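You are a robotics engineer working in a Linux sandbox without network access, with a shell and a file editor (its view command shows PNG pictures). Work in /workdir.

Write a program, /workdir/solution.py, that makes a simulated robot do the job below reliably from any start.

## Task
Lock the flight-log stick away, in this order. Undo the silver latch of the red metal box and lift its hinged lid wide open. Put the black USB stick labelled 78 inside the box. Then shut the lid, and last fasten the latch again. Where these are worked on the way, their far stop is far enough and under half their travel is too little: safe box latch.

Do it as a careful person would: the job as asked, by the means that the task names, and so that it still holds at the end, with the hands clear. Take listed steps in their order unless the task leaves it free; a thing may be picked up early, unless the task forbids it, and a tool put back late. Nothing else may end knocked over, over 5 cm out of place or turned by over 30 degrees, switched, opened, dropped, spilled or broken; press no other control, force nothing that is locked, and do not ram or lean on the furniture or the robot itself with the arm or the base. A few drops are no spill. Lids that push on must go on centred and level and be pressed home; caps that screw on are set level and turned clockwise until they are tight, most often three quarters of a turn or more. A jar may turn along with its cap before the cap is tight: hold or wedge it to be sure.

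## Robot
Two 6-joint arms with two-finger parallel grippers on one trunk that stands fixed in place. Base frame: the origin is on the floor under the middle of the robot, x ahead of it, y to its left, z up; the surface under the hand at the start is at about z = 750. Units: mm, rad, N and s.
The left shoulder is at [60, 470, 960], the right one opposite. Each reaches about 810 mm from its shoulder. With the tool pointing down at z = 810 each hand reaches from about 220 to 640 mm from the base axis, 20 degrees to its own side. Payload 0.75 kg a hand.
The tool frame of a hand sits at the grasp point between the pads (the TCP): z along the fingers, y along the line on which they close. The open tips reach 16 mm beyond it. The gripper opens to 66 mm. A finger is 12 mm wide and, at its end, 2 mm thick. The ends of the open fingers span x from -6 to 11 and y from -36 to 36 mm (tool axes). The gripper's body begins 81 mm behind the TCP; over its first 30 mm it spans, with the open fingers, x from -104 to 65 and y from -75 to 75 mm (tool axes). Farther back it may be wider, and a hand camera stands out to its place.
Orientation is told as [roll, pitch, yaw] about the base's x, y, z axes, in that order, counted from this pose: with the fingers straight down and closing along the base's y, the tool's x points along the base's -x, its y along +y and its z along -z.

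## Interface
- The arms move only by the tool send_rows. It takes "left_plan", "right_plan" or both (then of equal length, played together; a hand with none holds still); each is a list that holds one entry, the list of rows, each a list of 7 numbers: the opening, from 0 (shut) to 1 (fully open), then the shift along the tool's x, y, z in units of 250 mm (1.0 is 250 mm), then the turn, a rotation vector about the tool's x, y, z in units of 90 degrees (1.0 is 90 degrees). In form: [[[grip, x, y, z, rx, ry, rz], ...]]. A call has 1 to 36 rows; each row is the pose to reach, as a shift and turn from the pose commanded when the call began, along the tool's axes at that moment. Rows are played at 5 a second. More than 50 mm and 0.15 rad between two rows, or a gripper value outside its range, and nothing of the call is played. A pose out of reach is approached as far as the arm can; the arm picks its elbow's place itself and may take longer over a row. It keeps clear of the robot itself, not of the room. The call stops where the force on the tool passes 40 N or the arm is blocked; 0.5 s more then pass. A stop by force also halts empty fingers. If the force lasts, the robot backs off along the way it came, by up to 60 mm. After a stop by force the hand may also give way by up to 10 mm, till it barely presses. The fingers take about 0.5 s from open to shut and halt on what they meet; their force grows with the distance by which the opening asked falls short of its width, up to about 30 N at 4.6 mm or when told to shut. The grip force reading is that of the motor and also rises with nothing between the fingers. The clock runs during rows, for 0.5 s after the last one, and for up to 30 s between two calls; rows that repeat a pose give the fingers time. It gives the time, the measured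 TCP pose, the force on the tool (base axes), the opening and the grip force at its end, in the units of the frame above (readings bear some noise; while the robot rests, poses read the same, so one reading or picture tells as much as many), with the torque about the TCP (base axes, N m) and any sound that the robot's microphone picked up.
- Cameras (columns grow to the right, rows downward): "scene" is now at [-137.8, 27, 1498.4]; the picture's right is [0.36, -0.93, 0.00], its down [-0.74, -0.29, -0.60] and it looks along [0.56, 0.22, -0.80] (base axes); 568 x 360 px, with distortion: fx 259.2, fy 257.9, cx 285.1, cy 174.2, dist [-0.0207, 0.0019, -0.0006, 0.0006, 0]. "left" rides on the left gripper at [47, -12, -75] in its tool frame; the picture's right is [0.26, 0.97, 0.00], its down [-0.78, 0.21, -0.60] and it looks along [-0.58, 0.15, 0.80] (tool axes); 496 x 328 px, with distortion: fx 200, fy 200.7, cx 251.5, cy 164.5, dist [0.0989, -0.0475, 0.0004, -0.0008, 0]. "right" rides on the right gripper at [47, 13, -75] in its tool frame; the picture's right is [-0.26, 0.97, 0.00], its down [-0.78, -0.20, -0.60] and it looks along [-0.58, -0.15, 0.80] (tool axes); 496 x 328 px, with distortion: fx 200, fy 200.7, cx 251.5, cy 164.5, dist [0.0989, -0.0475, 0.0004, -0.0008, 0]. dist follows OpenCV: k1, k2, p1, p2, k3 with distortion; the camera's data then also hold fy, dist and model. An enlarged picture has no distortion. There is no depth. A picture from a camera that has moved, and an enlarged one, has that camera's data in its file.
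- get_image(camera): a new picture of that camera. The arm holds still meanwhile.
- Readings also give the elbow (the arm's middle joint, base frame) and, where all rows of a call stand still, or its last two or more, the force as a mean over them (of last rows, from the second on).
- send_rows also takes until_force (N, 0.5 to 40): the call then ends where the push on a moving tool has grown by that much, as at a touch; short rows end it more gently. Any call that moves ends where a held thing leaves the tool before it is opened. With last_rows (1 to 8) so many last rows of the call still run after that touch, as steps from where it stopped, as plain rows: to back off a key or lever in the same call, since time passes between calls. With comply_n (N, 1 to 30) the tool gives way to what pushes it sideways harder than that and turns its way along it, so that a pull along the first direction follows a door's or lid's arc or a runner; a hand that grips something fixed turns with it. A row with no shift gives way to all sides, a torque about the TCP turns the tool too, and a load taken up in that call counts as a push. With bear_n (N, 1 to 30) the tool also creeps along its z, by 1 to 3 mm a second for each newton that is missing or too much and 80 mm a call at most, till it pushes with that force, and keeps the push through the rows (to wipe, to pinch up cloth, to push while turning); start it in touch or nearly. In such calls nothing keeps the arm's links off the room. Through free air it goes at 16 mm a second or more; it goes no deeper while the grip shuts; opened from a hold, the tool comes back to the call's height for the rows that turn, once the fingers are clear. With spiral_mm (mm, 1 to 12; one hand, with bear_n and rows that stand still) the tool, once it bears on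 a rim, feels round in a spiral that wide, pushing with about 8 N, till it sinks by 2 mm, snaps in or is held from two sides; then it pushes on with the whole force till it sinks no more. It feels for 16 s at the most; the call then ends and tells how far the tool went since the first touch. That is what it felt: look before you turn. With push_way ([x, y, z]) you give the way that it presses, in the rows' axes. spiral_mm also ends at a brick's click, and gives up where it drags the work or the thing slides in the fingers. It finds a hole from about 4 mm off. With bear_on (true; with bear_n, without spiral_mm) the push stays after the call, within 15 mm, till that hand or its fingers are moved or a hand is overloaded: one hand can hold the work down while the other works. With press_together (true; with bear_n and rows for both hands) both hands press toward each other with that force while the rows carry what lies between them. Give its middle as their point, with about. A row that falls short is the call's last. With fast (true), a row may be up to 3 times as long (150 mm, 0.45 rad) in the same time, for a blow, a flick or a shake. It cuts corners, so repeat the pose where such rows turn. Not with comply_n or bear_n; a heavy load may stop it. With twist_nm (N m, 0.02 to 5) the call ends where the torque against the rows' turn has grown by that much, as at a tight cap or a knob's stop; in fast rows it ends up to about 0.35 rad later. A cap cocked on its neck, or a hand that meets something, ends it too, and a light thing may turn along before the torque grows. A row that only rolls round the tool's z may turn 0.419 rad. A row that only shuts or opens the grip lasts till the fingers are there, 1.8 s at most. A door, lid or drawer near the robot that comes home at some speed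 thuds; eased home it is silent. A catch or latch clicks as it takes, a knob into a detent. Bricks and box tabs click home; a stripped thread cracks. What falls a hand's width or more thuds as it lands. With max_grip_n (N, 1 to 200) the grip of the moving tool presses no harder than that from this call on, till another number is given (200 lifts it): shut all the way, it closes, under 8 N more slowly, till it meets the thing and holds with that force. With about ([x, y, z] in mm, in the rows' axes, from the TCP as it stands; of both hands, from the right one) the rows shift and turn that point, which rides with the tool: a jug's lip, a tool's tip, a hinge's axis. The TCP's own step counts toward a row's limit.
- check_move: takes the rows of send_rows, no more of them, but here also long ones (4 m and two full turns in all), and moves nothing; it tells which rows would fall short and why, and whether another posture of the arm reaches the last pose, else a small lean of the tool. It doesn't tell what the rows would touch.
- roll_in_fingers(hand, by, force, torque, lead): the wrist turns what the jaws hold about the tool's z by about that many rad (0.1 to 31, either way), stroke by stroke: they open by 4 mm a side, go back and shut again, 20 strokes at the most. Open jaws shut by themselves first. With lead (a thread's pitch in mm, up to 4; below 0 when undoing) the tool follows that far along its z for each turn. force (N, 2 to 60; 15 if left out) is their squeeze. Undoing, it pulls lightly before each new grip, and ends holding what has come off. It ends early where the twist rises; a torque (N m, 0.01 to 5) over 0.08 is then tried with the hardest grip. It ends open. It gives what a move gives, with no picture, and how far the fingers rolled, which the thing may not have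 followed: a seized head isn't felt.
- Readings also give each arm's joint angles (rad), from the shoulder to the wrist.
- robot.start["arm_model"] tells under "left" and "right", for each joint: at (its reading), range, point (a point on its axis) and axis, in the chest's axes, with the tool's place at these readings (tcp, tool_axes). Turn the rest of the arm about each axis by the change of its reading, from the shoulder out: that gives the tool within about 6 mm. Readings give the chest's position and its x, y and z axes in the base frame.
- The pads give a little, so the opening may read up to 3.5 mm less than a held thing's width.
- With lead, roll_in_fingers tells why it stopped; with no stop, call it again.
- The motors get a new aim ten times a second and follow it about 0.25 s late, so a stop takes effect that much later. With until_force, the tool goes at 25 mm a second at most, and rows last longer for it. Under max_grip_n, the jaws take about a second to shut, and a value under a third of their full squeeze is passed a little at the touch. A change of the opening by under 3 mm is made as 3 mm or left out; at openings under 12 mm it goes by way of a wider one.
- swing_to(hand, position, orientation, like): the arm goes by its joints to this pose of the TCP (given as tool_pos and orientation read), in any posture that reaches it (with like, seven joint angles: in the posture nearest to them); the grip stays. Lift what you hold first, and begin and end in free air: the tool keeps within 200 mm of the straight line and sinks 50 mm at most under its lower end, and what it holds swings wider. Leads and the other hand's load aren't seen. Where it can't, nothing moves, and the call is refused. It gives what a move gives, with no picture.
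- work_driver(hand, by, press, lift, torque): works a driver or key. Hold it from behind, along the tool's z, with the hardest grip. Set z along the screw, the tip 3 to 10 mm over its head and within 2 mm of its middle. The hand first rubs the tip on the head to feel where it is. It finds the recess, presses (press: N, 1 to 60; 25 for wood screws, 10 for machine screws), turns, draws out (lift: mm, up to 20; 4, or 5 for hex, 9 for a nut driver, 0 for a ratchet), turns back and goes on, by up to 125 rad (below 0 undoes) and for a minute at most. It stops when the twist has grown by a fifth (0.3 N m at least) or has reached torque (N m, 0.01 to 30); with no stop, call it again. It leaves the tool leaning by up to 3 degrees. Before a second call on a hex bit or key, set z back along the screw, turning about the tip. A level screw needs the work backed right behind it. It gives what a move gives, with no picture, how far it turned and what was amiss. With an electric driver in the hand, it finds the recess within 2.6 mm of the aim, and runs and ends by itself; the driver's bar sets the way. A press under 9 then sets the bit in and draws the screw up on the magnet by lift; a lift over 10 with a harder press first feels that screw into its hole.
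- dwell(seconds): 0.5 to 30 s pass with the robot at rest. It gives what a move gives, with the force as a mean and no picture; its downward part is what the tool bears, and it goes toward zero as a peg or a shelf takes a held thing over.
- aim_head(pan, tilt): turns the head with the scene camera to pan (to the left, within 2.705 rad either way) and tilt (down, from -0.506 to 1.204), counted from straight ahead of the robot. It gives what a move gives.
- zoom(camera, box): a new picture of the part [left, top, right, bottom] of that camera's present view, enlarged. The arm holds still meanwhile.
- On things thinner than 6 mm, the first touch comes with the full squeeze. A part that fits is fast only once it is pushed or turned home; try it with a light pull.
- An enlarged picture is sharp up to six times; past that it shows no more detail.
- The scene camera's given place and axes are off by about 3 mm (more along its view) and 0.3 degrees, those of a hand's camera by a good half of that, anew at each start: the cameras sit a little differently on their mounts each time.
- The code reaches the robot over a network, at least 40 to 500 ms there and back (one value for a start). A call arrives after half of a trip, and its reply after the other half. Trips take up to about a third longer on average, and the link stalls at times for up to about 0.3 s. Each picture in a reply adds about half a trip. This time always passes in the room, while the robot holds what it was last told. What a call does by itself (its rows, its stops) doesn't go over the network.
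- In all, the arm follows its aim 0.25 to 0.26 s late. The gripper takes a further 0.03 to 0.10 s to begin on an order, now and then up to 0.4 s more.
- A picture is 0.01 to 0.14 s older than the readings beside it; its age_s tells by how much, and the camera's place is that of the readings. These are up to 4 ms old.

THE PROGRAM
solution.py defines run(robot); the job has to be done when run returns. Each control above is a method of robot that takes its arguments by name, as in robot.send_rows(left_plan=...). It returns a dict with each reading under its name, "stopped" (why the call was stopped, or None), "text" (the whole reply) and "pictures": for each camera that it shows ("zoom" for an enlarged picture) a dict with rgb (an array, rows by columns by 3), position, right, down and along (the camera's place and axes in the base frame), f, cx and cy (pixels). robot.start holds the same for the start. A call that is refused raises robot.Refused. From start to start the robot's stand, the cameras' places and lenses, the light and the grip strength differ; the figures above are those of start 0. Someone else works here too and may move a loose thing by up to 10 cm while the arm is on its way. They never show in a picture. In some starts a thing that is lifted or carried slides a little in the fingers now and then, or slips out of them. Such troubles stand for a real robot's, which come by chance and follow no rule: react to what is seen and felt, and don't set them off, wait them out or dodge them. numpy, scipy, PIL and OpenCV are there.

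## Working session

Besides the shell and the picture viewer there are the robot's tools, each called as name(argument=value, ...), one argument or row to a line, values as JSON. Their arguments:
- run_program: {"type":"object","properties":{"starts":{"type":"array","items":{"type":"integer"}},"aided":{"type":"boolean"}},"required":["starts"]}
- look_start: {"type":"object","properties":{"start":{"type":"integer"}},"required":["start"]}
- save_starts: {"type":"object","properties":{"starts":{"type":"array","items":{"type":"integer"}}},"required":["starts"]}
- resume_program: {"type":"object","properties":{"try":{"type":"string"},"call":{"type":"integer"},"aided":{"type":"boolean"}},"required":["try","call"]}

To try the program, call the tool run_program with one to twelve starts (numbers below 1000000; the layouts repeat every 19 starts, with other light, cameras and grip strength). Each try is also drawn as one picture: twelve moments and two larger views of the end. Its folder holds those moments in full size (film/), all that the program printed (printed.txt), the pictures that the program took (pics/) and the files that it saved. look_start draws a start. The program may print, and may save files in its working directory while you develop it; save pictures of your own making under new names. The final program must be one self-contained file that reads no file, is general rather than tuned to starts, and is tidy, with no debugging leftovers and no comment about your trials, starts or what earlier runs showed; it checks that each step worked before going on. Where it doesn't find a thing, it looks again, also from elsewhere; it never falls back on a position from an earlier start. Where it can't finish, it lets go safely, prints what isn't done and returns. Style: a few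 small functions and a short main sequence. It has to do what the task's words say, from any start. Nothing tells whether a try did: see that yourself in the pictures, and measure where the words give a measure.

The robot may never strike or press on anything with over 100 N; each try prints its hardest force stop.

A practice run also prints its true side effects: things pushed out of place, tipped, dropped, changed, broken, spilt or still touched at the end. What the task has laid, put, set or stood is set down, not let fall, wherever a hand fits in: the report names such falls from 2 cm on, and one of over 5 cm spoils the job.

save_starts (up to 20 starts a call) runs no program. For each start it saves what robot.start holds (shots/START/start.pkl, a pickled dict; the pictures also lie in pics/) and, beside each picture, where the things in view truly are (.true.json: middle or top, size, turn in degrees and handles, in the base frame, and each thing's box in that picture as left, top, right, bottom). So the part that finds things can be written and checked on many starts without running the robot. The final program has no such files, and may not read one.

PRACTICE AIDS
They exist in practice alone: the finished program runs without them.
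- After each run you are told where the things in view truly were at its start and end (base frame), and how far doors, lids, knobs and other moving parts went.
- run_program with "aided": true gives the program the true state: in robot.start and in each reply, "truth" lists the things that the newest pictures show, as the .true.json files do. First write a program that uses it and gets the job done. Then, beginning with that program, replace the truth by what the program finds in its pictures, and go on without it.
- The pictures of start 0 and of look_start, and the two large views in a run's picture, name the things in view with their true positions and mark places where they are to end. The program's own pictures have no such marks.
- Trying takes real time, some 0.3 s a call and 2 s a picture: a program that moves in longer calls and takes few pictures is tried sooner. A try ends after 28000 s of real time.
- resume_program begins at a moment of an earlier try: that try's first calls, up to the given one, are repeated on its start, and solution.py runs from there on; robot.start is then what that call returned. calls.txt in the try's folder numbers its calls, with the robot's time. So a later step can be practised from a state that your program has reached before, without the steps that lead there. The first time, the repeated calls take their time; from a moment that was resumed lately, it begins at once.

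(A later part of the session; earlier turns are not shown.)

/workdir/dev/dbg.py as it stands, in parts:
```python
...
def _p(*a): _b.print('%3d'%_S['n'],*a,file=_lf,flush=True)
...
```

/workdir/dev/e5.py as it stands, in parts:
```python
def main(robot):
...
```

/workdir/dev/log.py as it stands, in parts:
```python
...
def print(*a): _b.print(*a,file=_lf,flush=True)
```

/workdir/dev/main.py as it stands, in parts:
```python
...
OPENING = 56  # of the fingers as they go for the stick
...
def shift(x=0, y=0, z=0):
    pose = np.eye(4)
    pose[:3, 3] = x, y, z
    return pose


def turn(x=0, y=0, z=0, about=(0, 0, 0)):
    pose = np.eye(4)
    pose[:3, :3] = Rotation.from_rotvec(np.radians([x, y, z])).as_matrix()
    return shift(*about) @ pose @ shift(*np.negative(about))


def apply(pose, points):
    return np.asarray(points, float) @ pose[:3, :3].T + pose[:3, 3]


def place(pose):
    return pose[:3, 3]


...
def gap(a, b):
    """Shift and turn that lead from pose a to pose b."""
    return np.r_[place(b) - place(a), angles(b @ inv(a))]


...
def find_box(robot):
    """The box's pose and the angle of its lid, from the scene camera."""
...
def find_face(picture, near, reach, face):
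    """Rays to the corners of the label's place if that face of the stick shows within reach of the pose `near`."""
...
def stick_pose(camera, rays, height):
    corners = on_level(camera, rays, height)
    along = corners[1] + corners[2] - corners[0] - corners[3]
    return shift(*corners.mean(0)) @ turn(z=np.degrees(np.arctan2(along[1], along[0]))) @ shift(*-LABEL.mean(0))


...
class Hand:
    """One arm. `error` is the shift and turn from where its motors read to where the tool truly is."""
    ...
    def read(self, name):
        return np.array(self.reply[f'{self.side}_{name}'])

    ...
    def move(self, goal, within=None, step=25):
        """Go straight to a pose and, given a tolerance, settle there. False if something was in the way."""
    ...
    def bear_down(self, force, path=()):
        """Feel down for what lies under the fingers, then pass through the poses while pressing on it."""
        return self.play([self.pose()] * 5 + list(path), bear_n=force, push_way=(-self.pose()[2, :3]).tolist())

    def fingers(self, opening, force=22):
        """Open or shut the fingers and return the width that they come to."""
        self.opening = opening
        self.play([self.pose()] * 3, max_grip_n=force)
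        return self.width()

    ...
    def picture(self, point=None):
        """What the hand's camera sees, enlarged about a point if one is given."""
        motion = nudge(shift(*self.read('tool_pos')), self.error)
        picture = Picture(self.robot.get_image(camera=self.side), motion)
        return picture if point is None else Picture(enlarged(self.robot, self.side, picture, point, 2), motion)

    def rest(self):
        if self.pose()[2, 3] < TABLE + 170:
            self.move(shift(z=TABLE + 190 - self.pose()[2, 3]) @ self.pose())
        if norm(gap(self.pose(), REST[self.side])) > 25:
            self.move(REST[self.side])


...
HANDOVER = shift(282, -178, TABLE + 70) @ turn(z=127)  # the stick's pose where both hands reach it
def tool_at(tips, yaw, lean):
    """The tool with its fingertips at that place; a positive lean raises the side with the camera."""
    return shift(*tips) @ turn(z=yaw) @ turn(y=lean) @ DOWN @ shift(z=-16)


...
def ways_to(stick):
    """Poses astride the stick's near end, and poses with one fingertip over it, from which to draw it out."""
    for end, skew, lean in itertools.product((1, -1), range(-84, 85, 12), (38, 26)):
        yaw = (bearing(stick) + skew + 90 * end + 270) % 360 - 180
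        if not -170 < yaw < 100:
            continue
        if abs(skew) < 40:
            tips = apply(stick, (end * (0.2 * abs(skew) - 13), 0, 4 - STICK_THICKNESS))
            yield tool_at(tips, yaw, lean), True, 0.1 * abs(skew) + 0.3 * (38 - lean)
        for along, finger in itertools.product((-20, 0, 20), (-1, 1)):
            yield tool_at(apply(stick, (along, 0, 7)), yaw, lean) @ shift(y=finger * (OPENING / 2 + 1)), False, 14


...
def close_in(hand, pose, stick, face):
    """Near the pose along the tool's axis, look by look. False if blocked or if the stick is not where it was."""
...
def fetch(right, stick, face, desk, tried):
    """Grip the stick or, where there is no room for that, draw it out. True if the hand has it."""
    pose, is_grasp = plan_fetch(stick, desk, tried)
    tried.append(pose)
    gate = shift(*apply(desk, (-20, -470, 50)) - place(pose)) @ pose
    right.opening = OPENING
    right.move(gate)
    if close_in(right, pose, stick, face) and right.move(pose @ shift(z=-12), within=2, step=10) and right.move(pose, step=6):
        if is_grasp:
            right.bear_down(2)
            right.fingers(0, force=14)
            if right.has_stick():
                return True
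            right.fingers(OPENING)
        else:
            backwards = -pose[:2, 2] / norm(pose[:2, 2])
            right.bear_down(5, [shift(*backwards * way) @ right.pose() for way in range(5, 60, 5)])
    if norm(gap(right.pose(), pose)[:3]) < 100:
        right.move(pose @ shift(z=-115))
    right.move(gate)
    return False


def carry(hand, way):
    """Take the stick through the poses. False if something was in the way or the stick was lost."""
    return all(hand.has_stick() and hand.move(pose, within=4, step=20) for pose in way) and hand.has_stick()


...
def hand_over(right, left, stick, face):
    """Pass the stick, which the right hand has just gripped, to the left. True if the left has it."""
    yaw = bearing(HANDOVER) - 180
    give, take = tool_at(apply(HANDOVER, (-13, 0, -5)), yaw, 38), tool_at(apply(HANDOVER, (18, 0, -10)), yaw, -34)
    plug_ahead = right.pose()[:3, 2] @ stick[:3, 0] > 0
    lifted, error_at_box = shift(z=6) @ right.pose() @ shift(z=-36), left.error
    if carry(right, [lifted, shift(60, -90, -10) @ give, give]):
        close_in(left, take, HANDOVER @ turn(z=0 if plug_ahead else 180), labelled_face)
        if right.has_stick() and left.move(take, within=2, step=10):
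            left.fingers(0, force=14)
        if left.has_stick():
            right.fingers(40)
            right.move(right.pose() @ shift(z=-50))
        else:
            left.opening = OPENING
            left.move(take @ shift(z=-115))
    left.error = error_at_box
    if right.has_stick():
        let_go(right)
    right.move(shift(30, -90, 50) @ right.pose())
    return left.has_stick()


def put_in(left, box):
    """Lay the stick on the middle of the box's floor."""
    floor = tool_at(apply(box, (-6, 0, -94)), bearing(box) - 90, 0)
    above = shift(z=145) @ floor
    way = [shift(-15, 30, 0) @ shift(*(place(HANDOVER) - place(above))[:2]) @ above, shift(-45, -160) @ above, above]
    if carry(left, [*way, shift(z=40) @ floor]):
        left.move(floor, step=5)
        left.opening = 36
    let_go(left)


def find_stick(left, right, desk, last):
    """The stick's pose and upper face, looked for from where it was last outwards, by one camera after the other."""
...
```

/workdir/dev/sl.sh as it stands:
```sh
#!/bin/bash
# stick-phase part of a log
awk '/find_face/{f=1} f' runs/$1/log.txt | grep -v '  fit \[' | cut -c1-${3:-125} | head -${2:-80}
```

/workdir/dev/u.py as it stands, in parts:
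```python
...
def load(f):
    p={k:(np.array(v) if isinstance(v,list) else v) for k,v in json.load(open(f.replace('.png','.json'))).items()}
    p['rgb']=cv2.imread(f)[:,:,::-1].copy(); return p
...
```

```bash
cd /workdir
dev/sl.sh 014_start17 78 150 | grep -v 'TRUE safe\|TRUE batt'
```

```text
 50     find_face lab [ 543.3 -160.2  761.    86. ] (1.0s)
 53     find_box [318.8 171.8 850.   -1.3] lid 100.0 (0.1s)
 53     plan_fetch grasp [ 542.5 -170.8  756. ] yaw -106 lean 38 (0.9s)
 54 r 75.7 n21 [ 303. -298.  899.] e [ 2.8 -0.5 -0.9] 1.1 F [ 3 -2  7] w 56.0 
 55 r 78.4 n10 [ 518. -248.  851.] e [-1.8  0.5 -8.1] 0.5 F [-17  -2   2] w 56.0 
 56 r 79.2 n1 [ 520. -250.  853.] e [-0.8 -1.6 -6.4] 1.0 F [-4  0 -9] w 56.0 
 57 r 80.1 n1 [ 520. -249.  859.] e [-0.2 -0.3 -0. ] 0.4 F [ 0  0 -8] w 56.0 
 59     find_face lab [ 547.1 -154.5  761.    86.2] (0.1s)
 59     true_up [ -3.1   3.2 -11.1  -0.8  -0.3  -0.1] (0.0s)
 60 r 81.7 n2 [ 530. -222.  831.] e [ 1.9 -0.4  7.4] 0.8 F [-15  -6   4] w 56.0 
 61 r 82.5 n1 [ 530. -220.  825.] e [1.8 1.2 1. ] 0.4 F [-5 -2  5] w 56.0 
 63     find_face lab [ 543.7 -161.2  761.    86.1] (0.1s)
 63     true_up [ -4.2   4.4 -10.2  -1.3  -0.7  -0.2] (0.0s)
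 64 r 84.1 n2 [ 531. -206.  801.] e [-2.  -1.  -0.6] 0.4 F [-15  -5   5] w 56.0 
 66     find_face lab [ 543.5 -160.3  761.    85.9] (0.1s)
 66     true_up [ -4.7   4.6 -10.2  -1.3  -1.   -0.2] (0.0s)
 66     close_in True (0.3s)
 67 r 86.1 n4 [ 538. -186.  778.] e [ 0.5  1.1 -0.2] 0.5 F [-15  -6   6] w 56.0 
 68 r 87.2 n2 [ 540. -180.  768.] e [ 0.1  0.1 -1. ] 0.5 F [-16  -7   7] w 56.0 
 69 r 88.9 n5 [ 540. -179.  760.] e [ 0.4  0.8 -8.1] 0.2 F [-13  -5   8] w 56.0 
 70       TRUE usb stick ([551.0, -158.0, 758.0], -17.0, 90)
 70 r 91.9 n3 [ 543. -178.  760.] e [2.7 1.4 0. ] 0.7 F [-4 -1  3] w 19.8 
 70     fetch True (1.2s)
 71       TRUE usb stick ([541.0, -182.0, 783.0], -17.0, 90)
 71 r 93.2 n3 [ 532. -202.  785.] e [-4.1 -2.7 -8.9] 1.5 F [ 16   7 -11] w 19.8 
 72       TRUE usb stick ([545.0, -181.0, 792.0], -17.0, 90)
 72 r 94.0 n1 [ 537. -201.  794.] e [ 0.2 -1.7  0.1] 0.4 F [14  4 -8] w 19.8 
 73       TRUE usb stick ([344.0, -269.0, 815.0], 36.0, 89)
 73 r 96.9 n11 [ 357. -284.  818.] e [1.  2.7 0.3] 0.8 F [13  4 -9] w 19.8 
 74       TRUE usb stick ([283.0, -183.0, 826.0], 38.0, 89)
 74 r 98.8 n6 [ 296. -198.  828.] e [-0.  -1.5  0.7] 0.9 F [15  6 -7] w 19.8 
 74     carry True (0.0s)
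 75       TRUE usb stick ([282.0, -183.0, 826.0], 38.0, 89)
 75 l 104.1 n23 [ 234. -104.  911.] e [ 6.5  1.4 -7.8] 1.3 F [-3 18  1] w 56.4 
 76 l 105.0 n1 [ 228. -106.  910.] e [ 0.8 -0.5 -8.9] 1.1 F [  4 -23  -2] w 56.4 
 77 l 105.9 n1 [ 227. -105.  918.] e [-0.4  0.4 -0.3] 0.3 F [  5 -24  -1] w 56.4 
 79     find_face lab [ 299.7 -193.3  820.   127.2] (0.1s)
 79     true_up [  0.5  12.  -16.5   1.4  -0.5   1. ] (0.0s)
 80 l 107.5 n2 [ 242. -126.  890.] e [-0.5 -0.6  9.2] 1.2 F [-5 22 -1] w 56.4 
 81 l 108.4 n1 [ 244. -126.  880.] e [ 1.7 -0.6 -1. ] 0.1 F [-5 23 -1] w 56.4 
 83     find_face lab [ 281.9 -177.9  820.   127.1] (0.1s)
 83     true_up [  0.7  12.1 -16.6   1.2  -0.5   0.9] (0.0s)
 84 l 109.9 n2 [ 250. -139.  860.] e [-1.3 -1.1  2.4] 0.4 F [-7 22  1] w 56.4 
 86     find_face lab [ 282.5 -178.5  820.   127.1] (0.1s)
 86     true_up [  0.7  12.2 -17.2   1.   -0.6   0.9] (0.0s)
 86     close_in True (0.3s)
 87 l 112.1 n5 [ 264. -154.  821.] e [-1.3  2.2 -1.8] 0.3 F [-7 26  2] w 56.4 
 88 l 113.2 n1 [ 266. -157.  823.] e [ 0.7 -0.2  0. ] 0.1 F [-6 28  2] w 56.4 
 89       TRUE usb stick ([282.0, -183.0, 827.0], 38.0, 89)
 89 l 116.4 n3 [ 268. -157.  824.] e [ 1.4 -0.5  0.3] 0.1 F [-3 12  1] w 19.7 
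 90       TRUE usb stick ([281.0, -183.0, 826.0], 38.0, 89)
 90 r 117.9 n3 [ 294. -197.  830.] e [0.  0.3 0.3] 0.1 F [ 4  2 -6] w 39.8 
 91 r 119.0 n2 [ 312. -221.  867.] e [-0.4  0.8 -2.4] 0.3 F [ -3   0 -10] w 39.8 
 92 r 120.6 n5 [ 341. -311.  917.] e [-0.9 -0.7 -0.3] 0.8 F [ -2   1 -10] w 39.8 
 92     hand_over True (0.4s)
 93       TRUE usb stick ([274.0, -173.0, 852.0], 22.0, 105)
 93 l 122.3 n10 [ 268. -155.  870.] e [  0.6  -7.3 -47. ] 28.4 F [-5 14  1] w 19.7 
 93     carry False (0.0s)
 94       TRUE usb stick ([274.0, -176.0, 767.0], 21.0, 104)
 94 l 124.9 n10 [ 267. -156.  782.] e [-0.2 -0.9  7.2] 0.7 F [ 1 -8  5] w 19.7 
 95       TRUE usb stick ([274.0, -176.0, 760.0], 21.0, 98)
 95 l 126.8 n5 [ 267. -156.  773.] e [ 0.   0.5 -9.1] 0.2 F [-6 19  6] w 19.8 
 96 l 127.7 n1 [ 267. -156.  773.] e [ 0.   0.  -0.2] 0.0 F [-6 19  6] w 19.8 
 97       TRUE usb stick ([274.0, -177.0, 759.0], 21.0, 96)
 97 l 129.3 n5 [ 268. -157.  771.] e [ 0.6 -1.6 -1.6] 0.3 F [-3  7  9] w 19.8 
 98 l 130.2 n1 [ 268. -157.  771.] e [ 0.   0.  -0.1] 0.0 F [ 0  3 10] w 19.8 
 99 l 131.9 n5 [ 268. -157.  771.] e [0.  0.  0.1] 0.0 F [-8 21  8] w 19.8 
100       TRUE usb stick ([274.0, -177.0, 755.0], 21.0, 90)
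100 l 133.3 n3 [ 271. -156.  772.] e [3.3 1.  0.3] 0.3 F [-4 19  7] w 35.5 
101 l 134.6 n3 [ 263. -143.  797.] e [ -1.9   2.6 -15.3] 1.2 F [ 11 -33  -5] w 35.8 
102 l 136.5 n6 [ 263. -143.  939.] e [-0.1  0.8 -0.7] 1.3 F [-5 20 -3] w 35.8 
103 l 142.1 n24 [ 257.  420. 1121.] e [ 6.8 -0.5  1.3] 1.2 F [ 1 -1 -9] w 35.8 
104 r 145.3 n12 [ 274. -449. 1117.] e [-5.7  0.7 -2.7] 0.4 F [  1   2 -12] w 39.8 
106     find_face lab None (1.1s)
106     find_face bla None (0.7s)
107     find_face lab None (1.0s)
107     find_face bla None (0.6s)
108     find_face lab None (1.0s)
```

```bash
cd /workdir; awk '$1>=106 && $1<=150' runs/014_start17/log.txt | grep -v 'TRUE safe\|TRUE batt\|  fit' | cut -c1-130 | head -42; grep -c 'hand_over True' runs/014_start17/log.txt;  grep 'hand_over\|close_in\|fetch ' runs/014_start17/log.txt | awk '{print $2,$3}' | sort | uniq -c
```

```text
106     find_face lab None (1.1s)
106     find_face bla None (0.7s)
107     find_face lab None (1.0s)
107     find_face bla None (0.6s)
108     find_face lab None (1.0s)
108     find_face bla None (0.9s)
109     find_face lab None (1.0s)
109     find_face bla None (0.7s)
110     find_face lab [ 274.4 -180.7  761.   110.7] (1.0s)
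113     find_box [318.7 171.9 850.   -1.4] lid 100.0 (0.1s)
113     plan_fetch grasp [ 279.  -192.9  756. ] yaw -69 lean 38 (1.0s)
114 r 160.9 n15 [ 304. -300.  899.] e [ 3.9 -2.7 -0.6] 0.8 F [ 3 -2  8] w 55.8 
115 r 162.3 n3 [ 307. -268.  858.] e [-0.4 -0.1 -1.1] 0.3 F [ 1 -1  6] w 55.8 
117     find_face lab [ 277.4 -179.   761.   110.6] (0.1s)
117     true_up [-6.2  1.6 -9.3 -1.1 -0.4 -0.1] (0.0s)
118 r 164.1 n2 [ 298. -244.  826.] e [ 0.2 -1.6  2. ] 0.2 F [5 1 7] w 55.8 
120     find_face lab [ 274.8 -181.8  761.   110.6] (0.1s)
120     true_up [-6.3  2.4 -6.1 -1.8 -0.8  0. ] (0.0s)
121 r 165.6 n2 [ 293. -227.  801.] e [ 1.  -0.3 -0.5] 0.4 F [5 1 6] w 55.8 
123     find_face lab [ 275.  -180.8  761.   110.6] (0.1s)
123     true_up [-7.2  2.5 -6.2 -1.8 -1.3 -0. ] (0.0s)
123     close_in True (0.3s)
124 r 167.5 n3 [ 284. -208.  777.] e [-0.7  1.  -1.2] 0.3 F [-9 -6  7] w 55.8 
125 r 168.6 n2 [ 282. -202.  769.] e [-0.1 -0.   0.5] 0.3 F [-8 -7  7] w 55.8 
126 r 170.3 n5 [ 282. -201.  765.] e [-0.2  1.  -3.7] 0.1 F [-8 -6  8] w 55.8 
127       TRUE usb stick ([276.0, -176.0, 755.0], 20.0, 90)
127 r 173.4 n3 [ 283. -201.  764.] e [ 0.8  0.5 -1.3] 0.5 F [-7 -3  4] w 19.7 
127     fetch True (1.3s)
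128       TRUE usb stick ([285.0, -196.0, 787.0], 20.0, 90)
128 r 174.6 n3 [ 291. -221.  796.] e [ 0.6 -0.2 -2.6] 0.6 F [ 10   7 -11] w 19.7 
129       TRUE usb stick ([340.0, -265.0, 811.0], 36.0, 90)
129 r 176.3 n5 [ 352. -286.  821.] e [-3.3  0.7  3. ] 0.4 F [-14  -2   3] w 19.7 
130       TRUE usb stick ([343.0, -266.0, 808.0], 36.0, 90)
130 r 177.1 n1 [ 356. -287.  818.] e [ 0.4 -0.6 -0. ] 0.3 F [-15  -2   3] w 19.7 
131       TRUE usb stick ([282.0, -177.0, 815.0], 37.0, 90)
131 r 179.0 n6 [ 296. -198.  825.] e [-0.2 -1.9 -2.4] 1.0 F [15  6 -8] w 19.7 
131     carry True (0.0s)
132       TRUE usb stick ([281.0, -177.0, 816.0], 37.0, 89)
132 l 184.3 n23 [ 226. -102.  908.] e [ -1.    2.8 -10.8] 1.3 F [-3 18  0] w 55.8 
133 l 185.2 n1 [ 227. -107.  912.] e [-0.6 -1.8 -6.7] 0.7 F [-2  3 -8] w 55.8 
134 l 186.1 n1 [ 228. -104.  915.] e [ 0.7  1.  -3.7] 0.3 F [  4 -24  -1] w 55.8 
135 l 187.0 n1 [ 228. -104.  918.] e [ 1.3  0.8 -0.6] 0.3 F [ 1  1 -8] w 55.8 
7
      2 close_in False
     19 close_in True
      7 fetch False
      7 fetch True
      7 hand_over True
      7 plan_fetch drag
      7 plan_fetch grasp
```

```bash
cd /workdir; grep 'plan_fetch\|find_face lab \[.*(1\.\|find_face bla \[\|close_in False' runs/014_start17/log.txt | cut -c1-100; n=$(grep 'plan_fetch drag' runs/014_start17/log.txt | head -1 | awk '{print $1}'); awk -v n=$n '$1>=n+9 && $1<=n+19' runs/014_start17/log.txt | grep -v 'TRUE safe\|TRUE batt\|  fit' | cut -c1-130
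```

```text
 50     find_face lab [ 543.3 -160.2  761.    86. ] (1.0s)
 53     plan_fetch grasp [ 542.5 -170.8  756. ] yaw -106 lean 38 (0.9s)
110     find_face lab [ 274.4 -180.7  761.   110.7] (1.0s)
113     plan_fetch grasp [ 279.  -192.9  756. ] yaw -69 lean 38 (1.0s)
169     find_face lab [ 270.9 -174.5  761.   107.6] (1.1s)
172     plan_fetch grasp [ 273.4 -182.3  756. ] yaw -48 lean 38 (1.1s)
226     find_face lab [ 272.8 -172.5  761.   108.5] (1.0s)
229     plan_fetch grasp [ 276.1 -182.5  756. ] yaw -83 lean 26 (1.0s)
252     close_in False (0.1s)
276     find_face lab [ 272.  -179.3  761.   108.6] (1.0s)
279     plan_fetch grasp [ 273.9 -184.8  756. ] yaw -107 lean 26 (1.0s)
301     close_in False (0.1s)
325     find_face lab [ 273.3 -179.2  761.   108.4] (1.0s)
328     plan_fetch grasp [ 277.4 -191.5  756. ] yaw -72 lean 38 (1.0s)
383     find_face lab [ 271.2 -175.2  761.   108.3] (1.0s)
386     plan_fetch drag [ 302.6 -208.6  768. ] yaw -120 lean 38 (1.1s)
407     find_face lab [ 271.2 -175.3  761.   108.4] (1.1s)
410     plan_fetch drag [ 296.4 -189.6  768. ] yaw -120 lean 26 (1.1s)
430     find_face lab [ 270.8 -177.1  761.   108.1] (1.1s)
433     plan_fetch drag [ 292.2 -167.   768. ] yaw -108 lean 38 (1.0s)
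453     find_face lab [ 272.7 -180.   761.   108.9] (1.1s)
456     plan_fetch drag [ 308.1 -201.5  768. ] yaw -95 lean 38 (1.2s)
478     plan_fetch drag [ 301.6 -182.5  768. ] yaw -95 lean 38 (0.8s)
497     find_face lab [ 273.2 -182.2  761.   108.2] (1.1s)
500     plan_fetch drag [ 295.8 -160.1  768. ] yaw -84 lean 38 (1.2s)
519     find_face lab [ 272.5 -189.1  761.   108.6] (1.1s)
522     plan_fetch grasp [ 275.1 -196.8  756. ] yaw -95 lean 38 (1.2s)
580     plan_fetch drag [ 311.  -191.9  768. ] yaw -83 lean 26 (1.1s)
395     find_face lab [ 273.3 -175.5  761.   108.1] (0.1s)
395     true_up [-10.    3.6  -6.9  -0.6  -1.8  -0.4] (0.0s)
396 r 567.6 n2 [ 283. -240.  814.] e [-1.7 -0.6  0.2] 0.3 F [-9 -6  5] w 55.7 
398     find_face lab [ 272.  -175.3  761.   107.7] (0.1s)
398     true_up [-10.9   3.3  -6.   -0.7  -2.1  -0.4] (0.0s)
398     close_in True (0.3s)
399 r 569.6 n4 [ 295. -224.  789.] e [ 1.1 -0.8 -0.9] 0.2 F [-9 -6  8] w 55.7 
400 r 570.7 n2 [ 298. -217.  780.] e [ 0.6  0.2 -0.5] 0.3 F [-8 -6  8] w 55.7 
401 r 574.6 n16 [ 281. -253.  761.] e [  9.6  11.6 -19.4] 3.9 F [ 9 10 11] w 55.6 
402 r 576.2 n5 [ 260. -287.  855.] e [ -3.2  -8.  -15.8] 3.6 F [-1  0 -8] w 55.7 
403 r 577.5 n3 [ 295. -297.  902.] e [-5.  -0.2  1.7] 0.8 F [  0   2 -10] w 55.7 
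403     fetch False (1.5s)
404 r 578.6 n2 [ 295. -298.  939.] e [ 0.1 -0.3 -1. ] 0.3 F [  1   1 -11] w 55.7 
405 r 583.9 n23 [ 276. -449. 1120.] e [-3.7  0.8  0.1] 0.6 F [  2   1 -10] w 55.7 
```

```bash
cd /workdir; python3 - <<'E'
import pickle,cv2,numpy as np
log=pickle.load(open('runs/014_start17/log.pkl','rb')); ims=[]
for i in (400,401,424,425,243,245):
    n,kw,r=log[i]; P=r.get('pictures',{}); print(i,n,list(P),[l for l in r['text'].split('\n') if 'bear' in l or 'crept' in l or 'press' in l])
    k='right' if 'right' in P else (list(P) or [None])[0]
    im=P[k]['rgb'][:328,:496,::-1].copy() if k else np.zeros((328,496,3),np.uint8); cv2.putText(im,str(i),(2,14),0,.5,(0,255,255)); ims.append(im)
cv2.imwrite('/tmp/m.png',np.vstack([np.hstack(ims[:3]),np.hstack(ims[3:])]))
print(log[401][2]['text'][-400:])
E
awk '$1>=229 && $1<=252' runs/014_start17/log.txt | grep -v 'TRUE safe\|TRUE batt\|  fit' | cut -c1-110
```

```text
400 send_rows [] []
401 send_rows [] []
424 send_rows [] []
425 send_rows [] []
243 send_rows [] []
245 send_rows [] []
6, 10.3, 11.0]
right_moment: [-0.37, -0.05, 0.15]
right_gripper_width: 55.6
right_grasp_force: 0.1
right_joint angles: [0.525, 0.38, 0.0, 2.662, 2.517, 0.63, 0.094]
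right_elbow: [204.1, -385.9, 1216.1]
right joints allow a turn about the tool's z of: [0.0, -3.142]
chest position: [0.1, 0.4, 959.9]
chest axes: [[1.0, 0.0, 0.0], [0.0, 1.0, -0.0002], [0.0, 0.0002, 1.0]]
head pan, tilt: [0.101, 0.902]
229     find_box [318.7 171.9 850.   -1.4] lid 100.0 (0.1s)
229     plan_fetch grasp [ 276.1 -182.5  756. ] yaw -83 lean 26 (1.0s)
230 r 323.2 n16 [ 304. -299.  899.] e [ 4.1 -1.9 -0.5] 1.6 F [2 0 7] w 55.6 
231 r 324.4 n3 [ 283. -240.  874.] e [ 0.7 -0.8  0.2] 0.2 F [3 0 8] w 55.6 
233     find_face lab [ 271.7 -174.3  761.   108.6] (0.1s)
233     true_up [-5.   1.2 -5.8 -0.5 -1.4 -0.2] (0.0s)
234 r 326.0 n2 [ 279. -220.  833.] e [-1.5 -0.4 -0.3] 0.4 F [5 1 7] w 55.6 
236     find_face lab [ 273.5 -173.4  761.   108.4] (0.1s)
236     true_up [-6.5  2.8 -4.6 -1.1 -2.1 -0.1] (0.0s)
237 r 327.6 n2 [ 279. -207.  809.] e [-0.   0.3  0.5] 0.4 F [-9 -8  5] w 55.6 
239     find_face lab [ 272.7 -172.4  761.   108.3] (0.1s)
239     true_up [-6.5  2.7 -5.3 -1.  -2.2 -0.1] (0.0s)
239     close_in True (0.3s)
240 r 329.3 n3 [ 278. -194.  781.] e [0.4 0.4 0.3] 0.2 F [-8 -8  7] w 55.6 
241 r 330.6 n3 [ 277. -190.  770.] e [ 0.4 -0.3 -0.7] 0.2 F [-8 -8  7] w 55.6 
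242 r 332.3 n5 [ 277. -189.  766.] e [ 0.   0.8 -3.7] 0.0 F [-8 -7  7] w 55.6 
243       TRUE usb stick ([279.0, -165.0, 755.0], 7.0, 90)
243 r 335.3 n3 [ 279. -188.  766.] e [ 1.4  1.  -0.5] 0.5 F [-6 -4  5] w 19.8 
243     fetch True (1.4s)
244       TRUE usb stick ([280.0, -183.0, 792.0], 7.0, 90)
244 r 336.6 n3 [ 279. -206.  802.] e [-1.8 -1.8 -1.8] 0.5 F [  9   9 -10] w 19.8 
245       TRUE usb stick ([343.0, -266.0, 812.0], 37.0, 102)
245 r 338.5 n6 [ 356. -285.  819.] e [0.1 1.2 1.4] 0.3 F [-14  -2   3] w 19.8 
246       TRUE usb stick ([281.0, -179.0, 819.0], 38.0, 102)
246 r 340.3 n6 [ 294. -198.  826.] e [-1.5 -1.8 -1.9] 0.7 F [14  7 -7] w 19.8 
246     carry True (0.0s)
247       TRUE usb stick ([280.0, -178.0, 820.0], 38.0, 102)
247 l 345.6 n23 [ 227. -102.  909.] e [-0.1  2.7 -9.2] 1.5 F [-3 19  1] w 55.8 
248 l 346.5 n1 [ 226. -107.  914.] e [-1.  -1.8 -4.6] 0.4 F [ 0  4 -8] w 55.8 
249 l 347.3 n1 [ 228. -104.  912.] e [ 0.4  1.1 -6.1] 0.7 F [  4 -24  -2] w 55.8 
250 l 348.2 n1 [ 228. -104.  920.] e [0.4 1.5 1.2] 0.3 F [  3 -11  -7] w 55.8 
252     find_face lab None (0.1s)
252     close_in False (0.1s)
```

View /tmp/m.png

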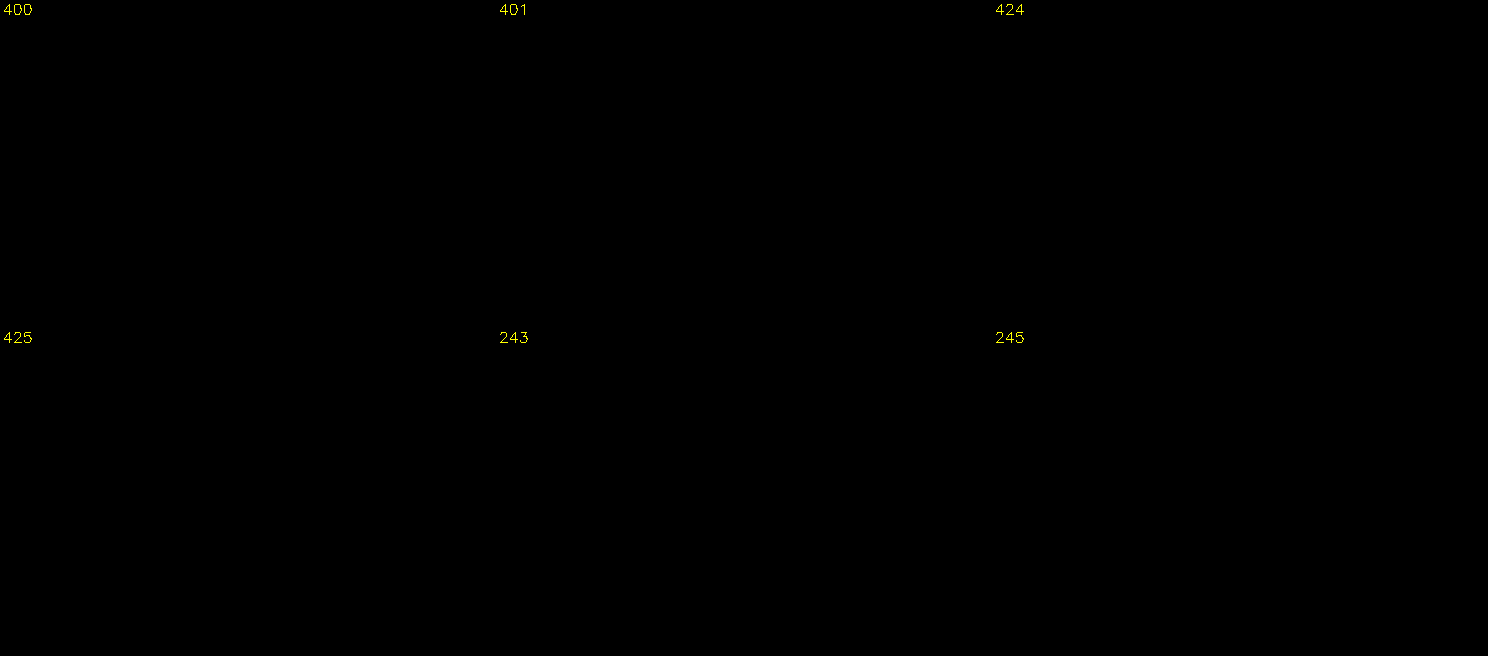

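```bash
cd /workdir
cat > dev/s3.py <<'E'

def _main(robot):
    left,right=Hand(robot,'left'),Hand(robot,'right'); right.rest()
    desk=shift(*place(find_box(robot)[0]))
    stick,face=find_stick(left,right,desk,None)
    yaw=-110
    right.move(tool_at(apply(desk,(-20,-470,50)),yaw,38))
    for name,op,roll,force,d,lean in (('one',56,0,4,-20,38),('closed',0,0,4,-20,38),('padlow',56,6,4,-20,38),('padhigh',56,-6,4,-20,38),('onehard',56,0,14,-20,38),('closedpush',0,0,4,20,38),('upright',0,0,4,-20,20)):
        pose=tool_at(apply(stick,(0,0,7)),yaw,lean)@turn(z=roll,about=(0,0,16))@shift(y=op/2+(1 if op else 0))
        close_in(right,pose,stick,face)
        right.fingers(op)
        right.move(pose,within=2,step=10)
        right.bear_down(force,[right.pose()]*4)
        fw=pose[:2,2]/norm(pose[:2,2])
        right.bear_down(force,[shift(*fw*d*k/8)@right.pose() for k in range(1,9)])
        right.fingers(op); right.opening=56
        right.move(pose@shift(z=-70),within=3)
        pic=right.picture(place(stick)); rays=find_face(pic,stick,75,face); new=stick_pose(pic.pose,rays,761)
        _p('DRAG',name,gap(stick,new)); stick=new
    right.move(tool_at(apply(desk,(-20,-470,50)),yaw,38))
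E
cat dev/main.py dev/dbg.py dev/s3.py > solution.py
```

```text
(no output)
```

run_program(
  starts=[0],
  aided=true,
)

```text
start 0: the program crashed; ended at 54 s after 48 calls; force stops 0; side effects: none; picture: runs/015_start0/film.png
truly, at the start (base frame, mm): safe box latch middle [277.0, 80.0, 861.0], turned to 0.0 degrees (shut 0.0, open 90.0); safe box lid middle [368.0, 170.0, 853.0], turned to -0.0 degrees (shut 0.0, open 100.0); usb stick middle [594.0, -155.0, 758.0], turned -4.0 degrees; battery safe box middle [359.0, 170.0, 802.0], turned -90.0 degrees; propeller nut middle [409.0, -53.0, 907.0], turned -90.0 degrees; aisle side heavy motor middle [409.0, -53.0, 860.0], turned to -0.0 degrees (shut 0.0, open 360.0); aisle side propeller middle [601.0, -540.0, 870.0], turned -90.0 degrees; aisle side small motor middle [607.0, -556.0, 857.0], turned to 0.0 degrees (shut 0.0, open 360.0)
truly, at the end (base frame, mm): safe box latch middle [277.0, 80.0, 861.0], turned to 0.0 degrees (shut 0.0, open 90.0); safe box lid middle [368.0, 170.0, 853.0], turned to -0.0 degrees (shut 0.0, open 100.0); usb stick middle [561.0, -163.0, 758.0], turned 178.0 degrees; video receiver middle [688.0, -278.0, 793.0], turned -89.0 degrees; outer whip aerial middle [711.0, -242.0, 877.0], turned to -0.0 degrees (shut 0.0, open 75.0); inner whip aerial middle [712.0, -319.0, 875.0], turned to -0.0 degrees (shut 0.0, open 75.0); marker sheet middle [667.0, -387.0, 753.0], its own corners [[627.0, -210.0, 753.0], [513.0, -484.0, 753.0], [707.0, -565.0, 753.0], [821.0, -290.0, 754.0]], 100% lying open; phone middle [680.0, -426.0, 828.0], turned -93.0 degrees; aisle side heavy motor middle [409.0, -53.0, 860.0], turned to 0.0 degrees (shut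 0.0, open 360.0); propeller nut middle [409.0, -53.0, 907.0], turned -90.0 degrees; heavy drone middle [770.0, -25.0, 952.0], turned -90.0 degrees; white data lead middle [742.0, -38.0, 754.0]; inner heavy motor middle [785.0, -386.0, 864.0], turned to -0.0 degrees (shut 0.0, open 360.0); desk mat middle [734.0, -478.0, 751.0], turned -88.0 degrees; inner small motor middle [821.0, -432.0, 857.0], turned to -0.0 degrees (shut 0.0, open 360.0); aisle side small motor middle [607.0, -556.0, 857.0], turned to 0.0 degrees (shut 0.0, open 360.0)
truly, parts that move: safe box latch turns from 0 (shut) to 90 (open) degrees: 0 at the start, 0 to 0 on the way, 0 at the end; safe box lid turns from 0 (shut) to 100 (open) degrees: -0 at the start, -0 to -0 on the way, -0 at the end; aisle side heavy motor turns from 0 (shut) to 360 (open) degrees: -0 at the start, -0 to -0 on the way, 0 at the end; aisle side small motor turns from 0 (shut) to 360 (open) degrees: 0 at the start, 0 to 0 on the way, 0 at the end; receiver search button slides from 0 (shut) to 1 (open) mm: -0 at the start, -0 to -0 on the way, -0 at the end; receiver band button slides from 0 (shut) to 1 (open) mm: -0 at the start, -0 to -0 on the way, -0 at the end; receiver power button slides from 0 (shut) to 1 (open) mm: -0 at the start, -0 to -0 on the way, -0 at the end; receiver channel button slides from 0 (shut) to 1 (open) mm: -0 at the start, -0 to -0 on the way, -0 at the end
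Traceback (most recent call last):
  File "solution.py", line 679, in run
    try: (globals().get('_main') or _run)(robot)
         ~~~~~~~~~~~~~~~~~~~~~~~~~~~~~~~~^^^^^^^
  File "solution.py", line 698, in _main
    pic=right.picture(place(stick)); rays=find_face(pic,stick,75,face); new=stick_pose(pic.pose,rays,761)
                                                                            ~~~~~~~~~~^^^^^^^^^^^^^^^^^^^
  File "solution.py", line 262, in stick_pose
    corners = on_level(camera, rays, height)
  File "solution.py", line 114, in on_level
    rays = rays @ camera[:3, :3].T
           ~~~~~^~~~~~~~~~~~~~~~~~
ValueError: matmul: Input operand 0 does not have enough dimensions (has 0, gufunc core with signature (n?,k),(k,m?)->(n?,m?) requires 1)
```

```bash
cd /workdir; grep 'DRAG\|TRUE usb\| n9 \| n13 ' runs/015_start0/log.txt | cut -c1-120
```

```text
  1       TRUE usb stick ([594.0, -155.0, 758.0], -4.0, 90)
  5 l 5.5 n9 [ 248.  421. 1120.] e [-1.9  1.  -0.5] 0.4 F [ 9 -3  7] w 66.0 
 24 r 27.8 n9 [ 628. -182.  778.] e [ 2.1  1.4 -3.1] 0.5 F [-14  -5   9] w 56.2 
 25       TRUE usb stick ([594.0, -156.0, 758.0], -4.0, 90)
 25 r 31.0 n13 [ 624. -186.  778.] e [ 3.1 14.2  0.2] 2.4 F [23 13  7] w 56.0 
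 27       TRUE usb stick ([591.0, -163.0, 758.0], -5.0, 90)
 29 DRAG one [-3.7 -6.8  0.   0.   0.  -0.6]
 43 r 48.1 n9 [ 598. -178.  777.] e [ 2.8  1.2 -3. ] 0.9 F [-8 -4  9] w 0.0 
 44 r 51.4 n13 [ 594. -184.  778.] e [ 2.9 13.   0.4] 2.2 F [19 13  8] w 0.0 
 45       TRUE usb stick ([591.0, -164.0, 758.0], -5.0, 90)
 46       TRUE usb stick ([561.0, -163.0, 758.0], 178.0, 90)
```

```bash
cd /workdir; python3 - <<'E'
s=open('dev/main.py').read()
s=s.replace("""            yield tool_at(apply(stick, (along, 0, 7)), yaw, lean) @ shift(y=finger * (OPENING / 2 + 1)), False, 14
""","""            over = tool_at(apply(stick, (along, 0, 3)), yaw, lean)
            yield over @ shift(7, finger * (OPENING / 2 + 1), 4), False, 14
""")
s=s.replace("right.bear_down(5, [shift(*backwards * way) @ right.pose() for way in range(5, 60, 5)])","right.bear_down(1.5, [shift(*backwards * way) @ right.pose() for way in (0, 0, 0, *range(4, 64, 4))])")
s=s.replace("""    way = [shift(-15, 30, 0) @ shift(*(place(HANDOVER) - place(above))[:2]) @ above, shift(-45, -160) @ above, above]
    if carry(left, [*way, shift(z=40) @ floor]):
""","""    if carry(left, [shift(-15, 30, 70) @ left.pose(), shift(-45, -160) @ above, above, shift(z=40) @ floor]):
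""")
s=s.replace("apply(HANDOVER, (18, 0, -10))","apply(HANDOVER, (18, 0, -12))")
open('dev/main.py','w').write(s)
E
python3 - <<'E'
import sys; sys.path.insert(0,'/workdir/dev')
from main import *
T=tool_at((0,0,0),180,38); print(apply(T@shift(7,0,4),(0,0,16)))
E
cat > dev/s4.py <<'E'

def _main(robot):
    if 'arm_model' not in robot.start: robot.start['arm_model']=_pk.load(open('/workdir/shots/0/start.pkl','rb'))['arm_model']
    left,right=Hand(robot,'left'),Hand(robot,'right')
    desk=shift(*place(find_box(robot)[0])); stick,tried=None,[]
    for _ in range(4):
        stick,face=find_stick(left,right,desk,stick)
        if fetch(right,stick,face,desk,tried):
            right.move(shift(z=6) @ right.pose() @ shift(z=-36)); right.move(shift(-120,-60,0)@right.pose()); return
E
cat dev/main.py dev/dbg.py dev/s4.py > solution.py; for r in 011_start7 011_start13 010_start2; do awk '$1>=62 && $1<=72' runs/$r/log.txt | grep ' r ' | cut -c1-50 | tail -5; done
```

```text
[ 7.97872118e+00 -9.77111535e-16  1.15758731e+00]
 63 r 70.2 n3 [ 440. -147.  859.] e [-0.1 -1.6  1.
 64 r 72.1 n6 [ 321. -194.  889.] e [0.6 0.1 1.1] 
 65 r 73.3 n3 [ 319. -194.  940.] e [-1.6  0.  -0.
 66 r 78.5 n23 [ 278. -453. 1116.] e [-2.2 -3.3 -3
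 72 r 85.4 n20 [ 390. -172.  886.] e [ 2.9 -1.4 -2
 63 r 79.6 n6 [ 322. -193.  889.] e [0.8 1.5 0.6] 
 64 r 80.8 n3 [ 321. -193.  941.] e [-1.6 -0.3  0.
 65 r 86.1 n23 [ 277. -453. 1117.] e [-2.8 -2.9 -3
 71 r 93.8 n23 [ 387. -137.  887.] e [ 2.9 -2.9 -1
 72 r 95.7 n6 [504. -87. 857.] e [-0.2 -0.8 -1.8] 
 67 r 82.7 n2 [ 492. -198.  820.] e [ 2.8 -0.2  1.
 68 r 83.9 n3 [ 439. -191.  859.] e [-0.7 -1.3  0.
 69 r 85.8 n6 [ 323. -237.  890.] e [3.1 0.6 1.4] 
 70 r 87.1 n3 [ 318. -236.  941.] e [-5.   1.1  1.
 71 r 92.3 n23 [ 276. -453. 1117.] e [-4.4 -2.7 -3
```

```bash
cd /workdir; ls; ls runs dev
```

```text
dev
mont.py
pics
runs
shots
solution.py
start0
dev:
a1.py
a2.py
a3.py
a4.py
arm.py
base.py
c2.py
c3.py
c4.py
c5.py
c6.py
clear.py
dbg.py
e1.py
e2.py
e3.py
e4.py
e5.py
ev.py
grid.py
kin.py
l1.py
lab.py
log.py
main.py
main_v1.py
ov.py
p1.py
p2.py
p3.py
p4.py
s1.py
s2.py
s3.py
s4.py
sl.sh
sv.py
t1.py
t2.py
t3.py
t4.py
top.py
tri.py
u.py
vis.py

runs:
002_start0
003_start0
004_start0
004_start1
004_start2
005_start0
006_start0
006_start1
006_start2
006_start3
006_start4
006_start5
007_start6
007_start7
007_start8
008_start0
009_start0
010_start1
010_start10
010_start12
010_start2
010_start6
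010_start9
011_start11
011_start13
011_start14
011_start15
011_start16
011_start17
011_start18
011_start3
011_start4
011_start5
011_start7
011_start8
012_start0
013_start0
014_start17
015_start0
```

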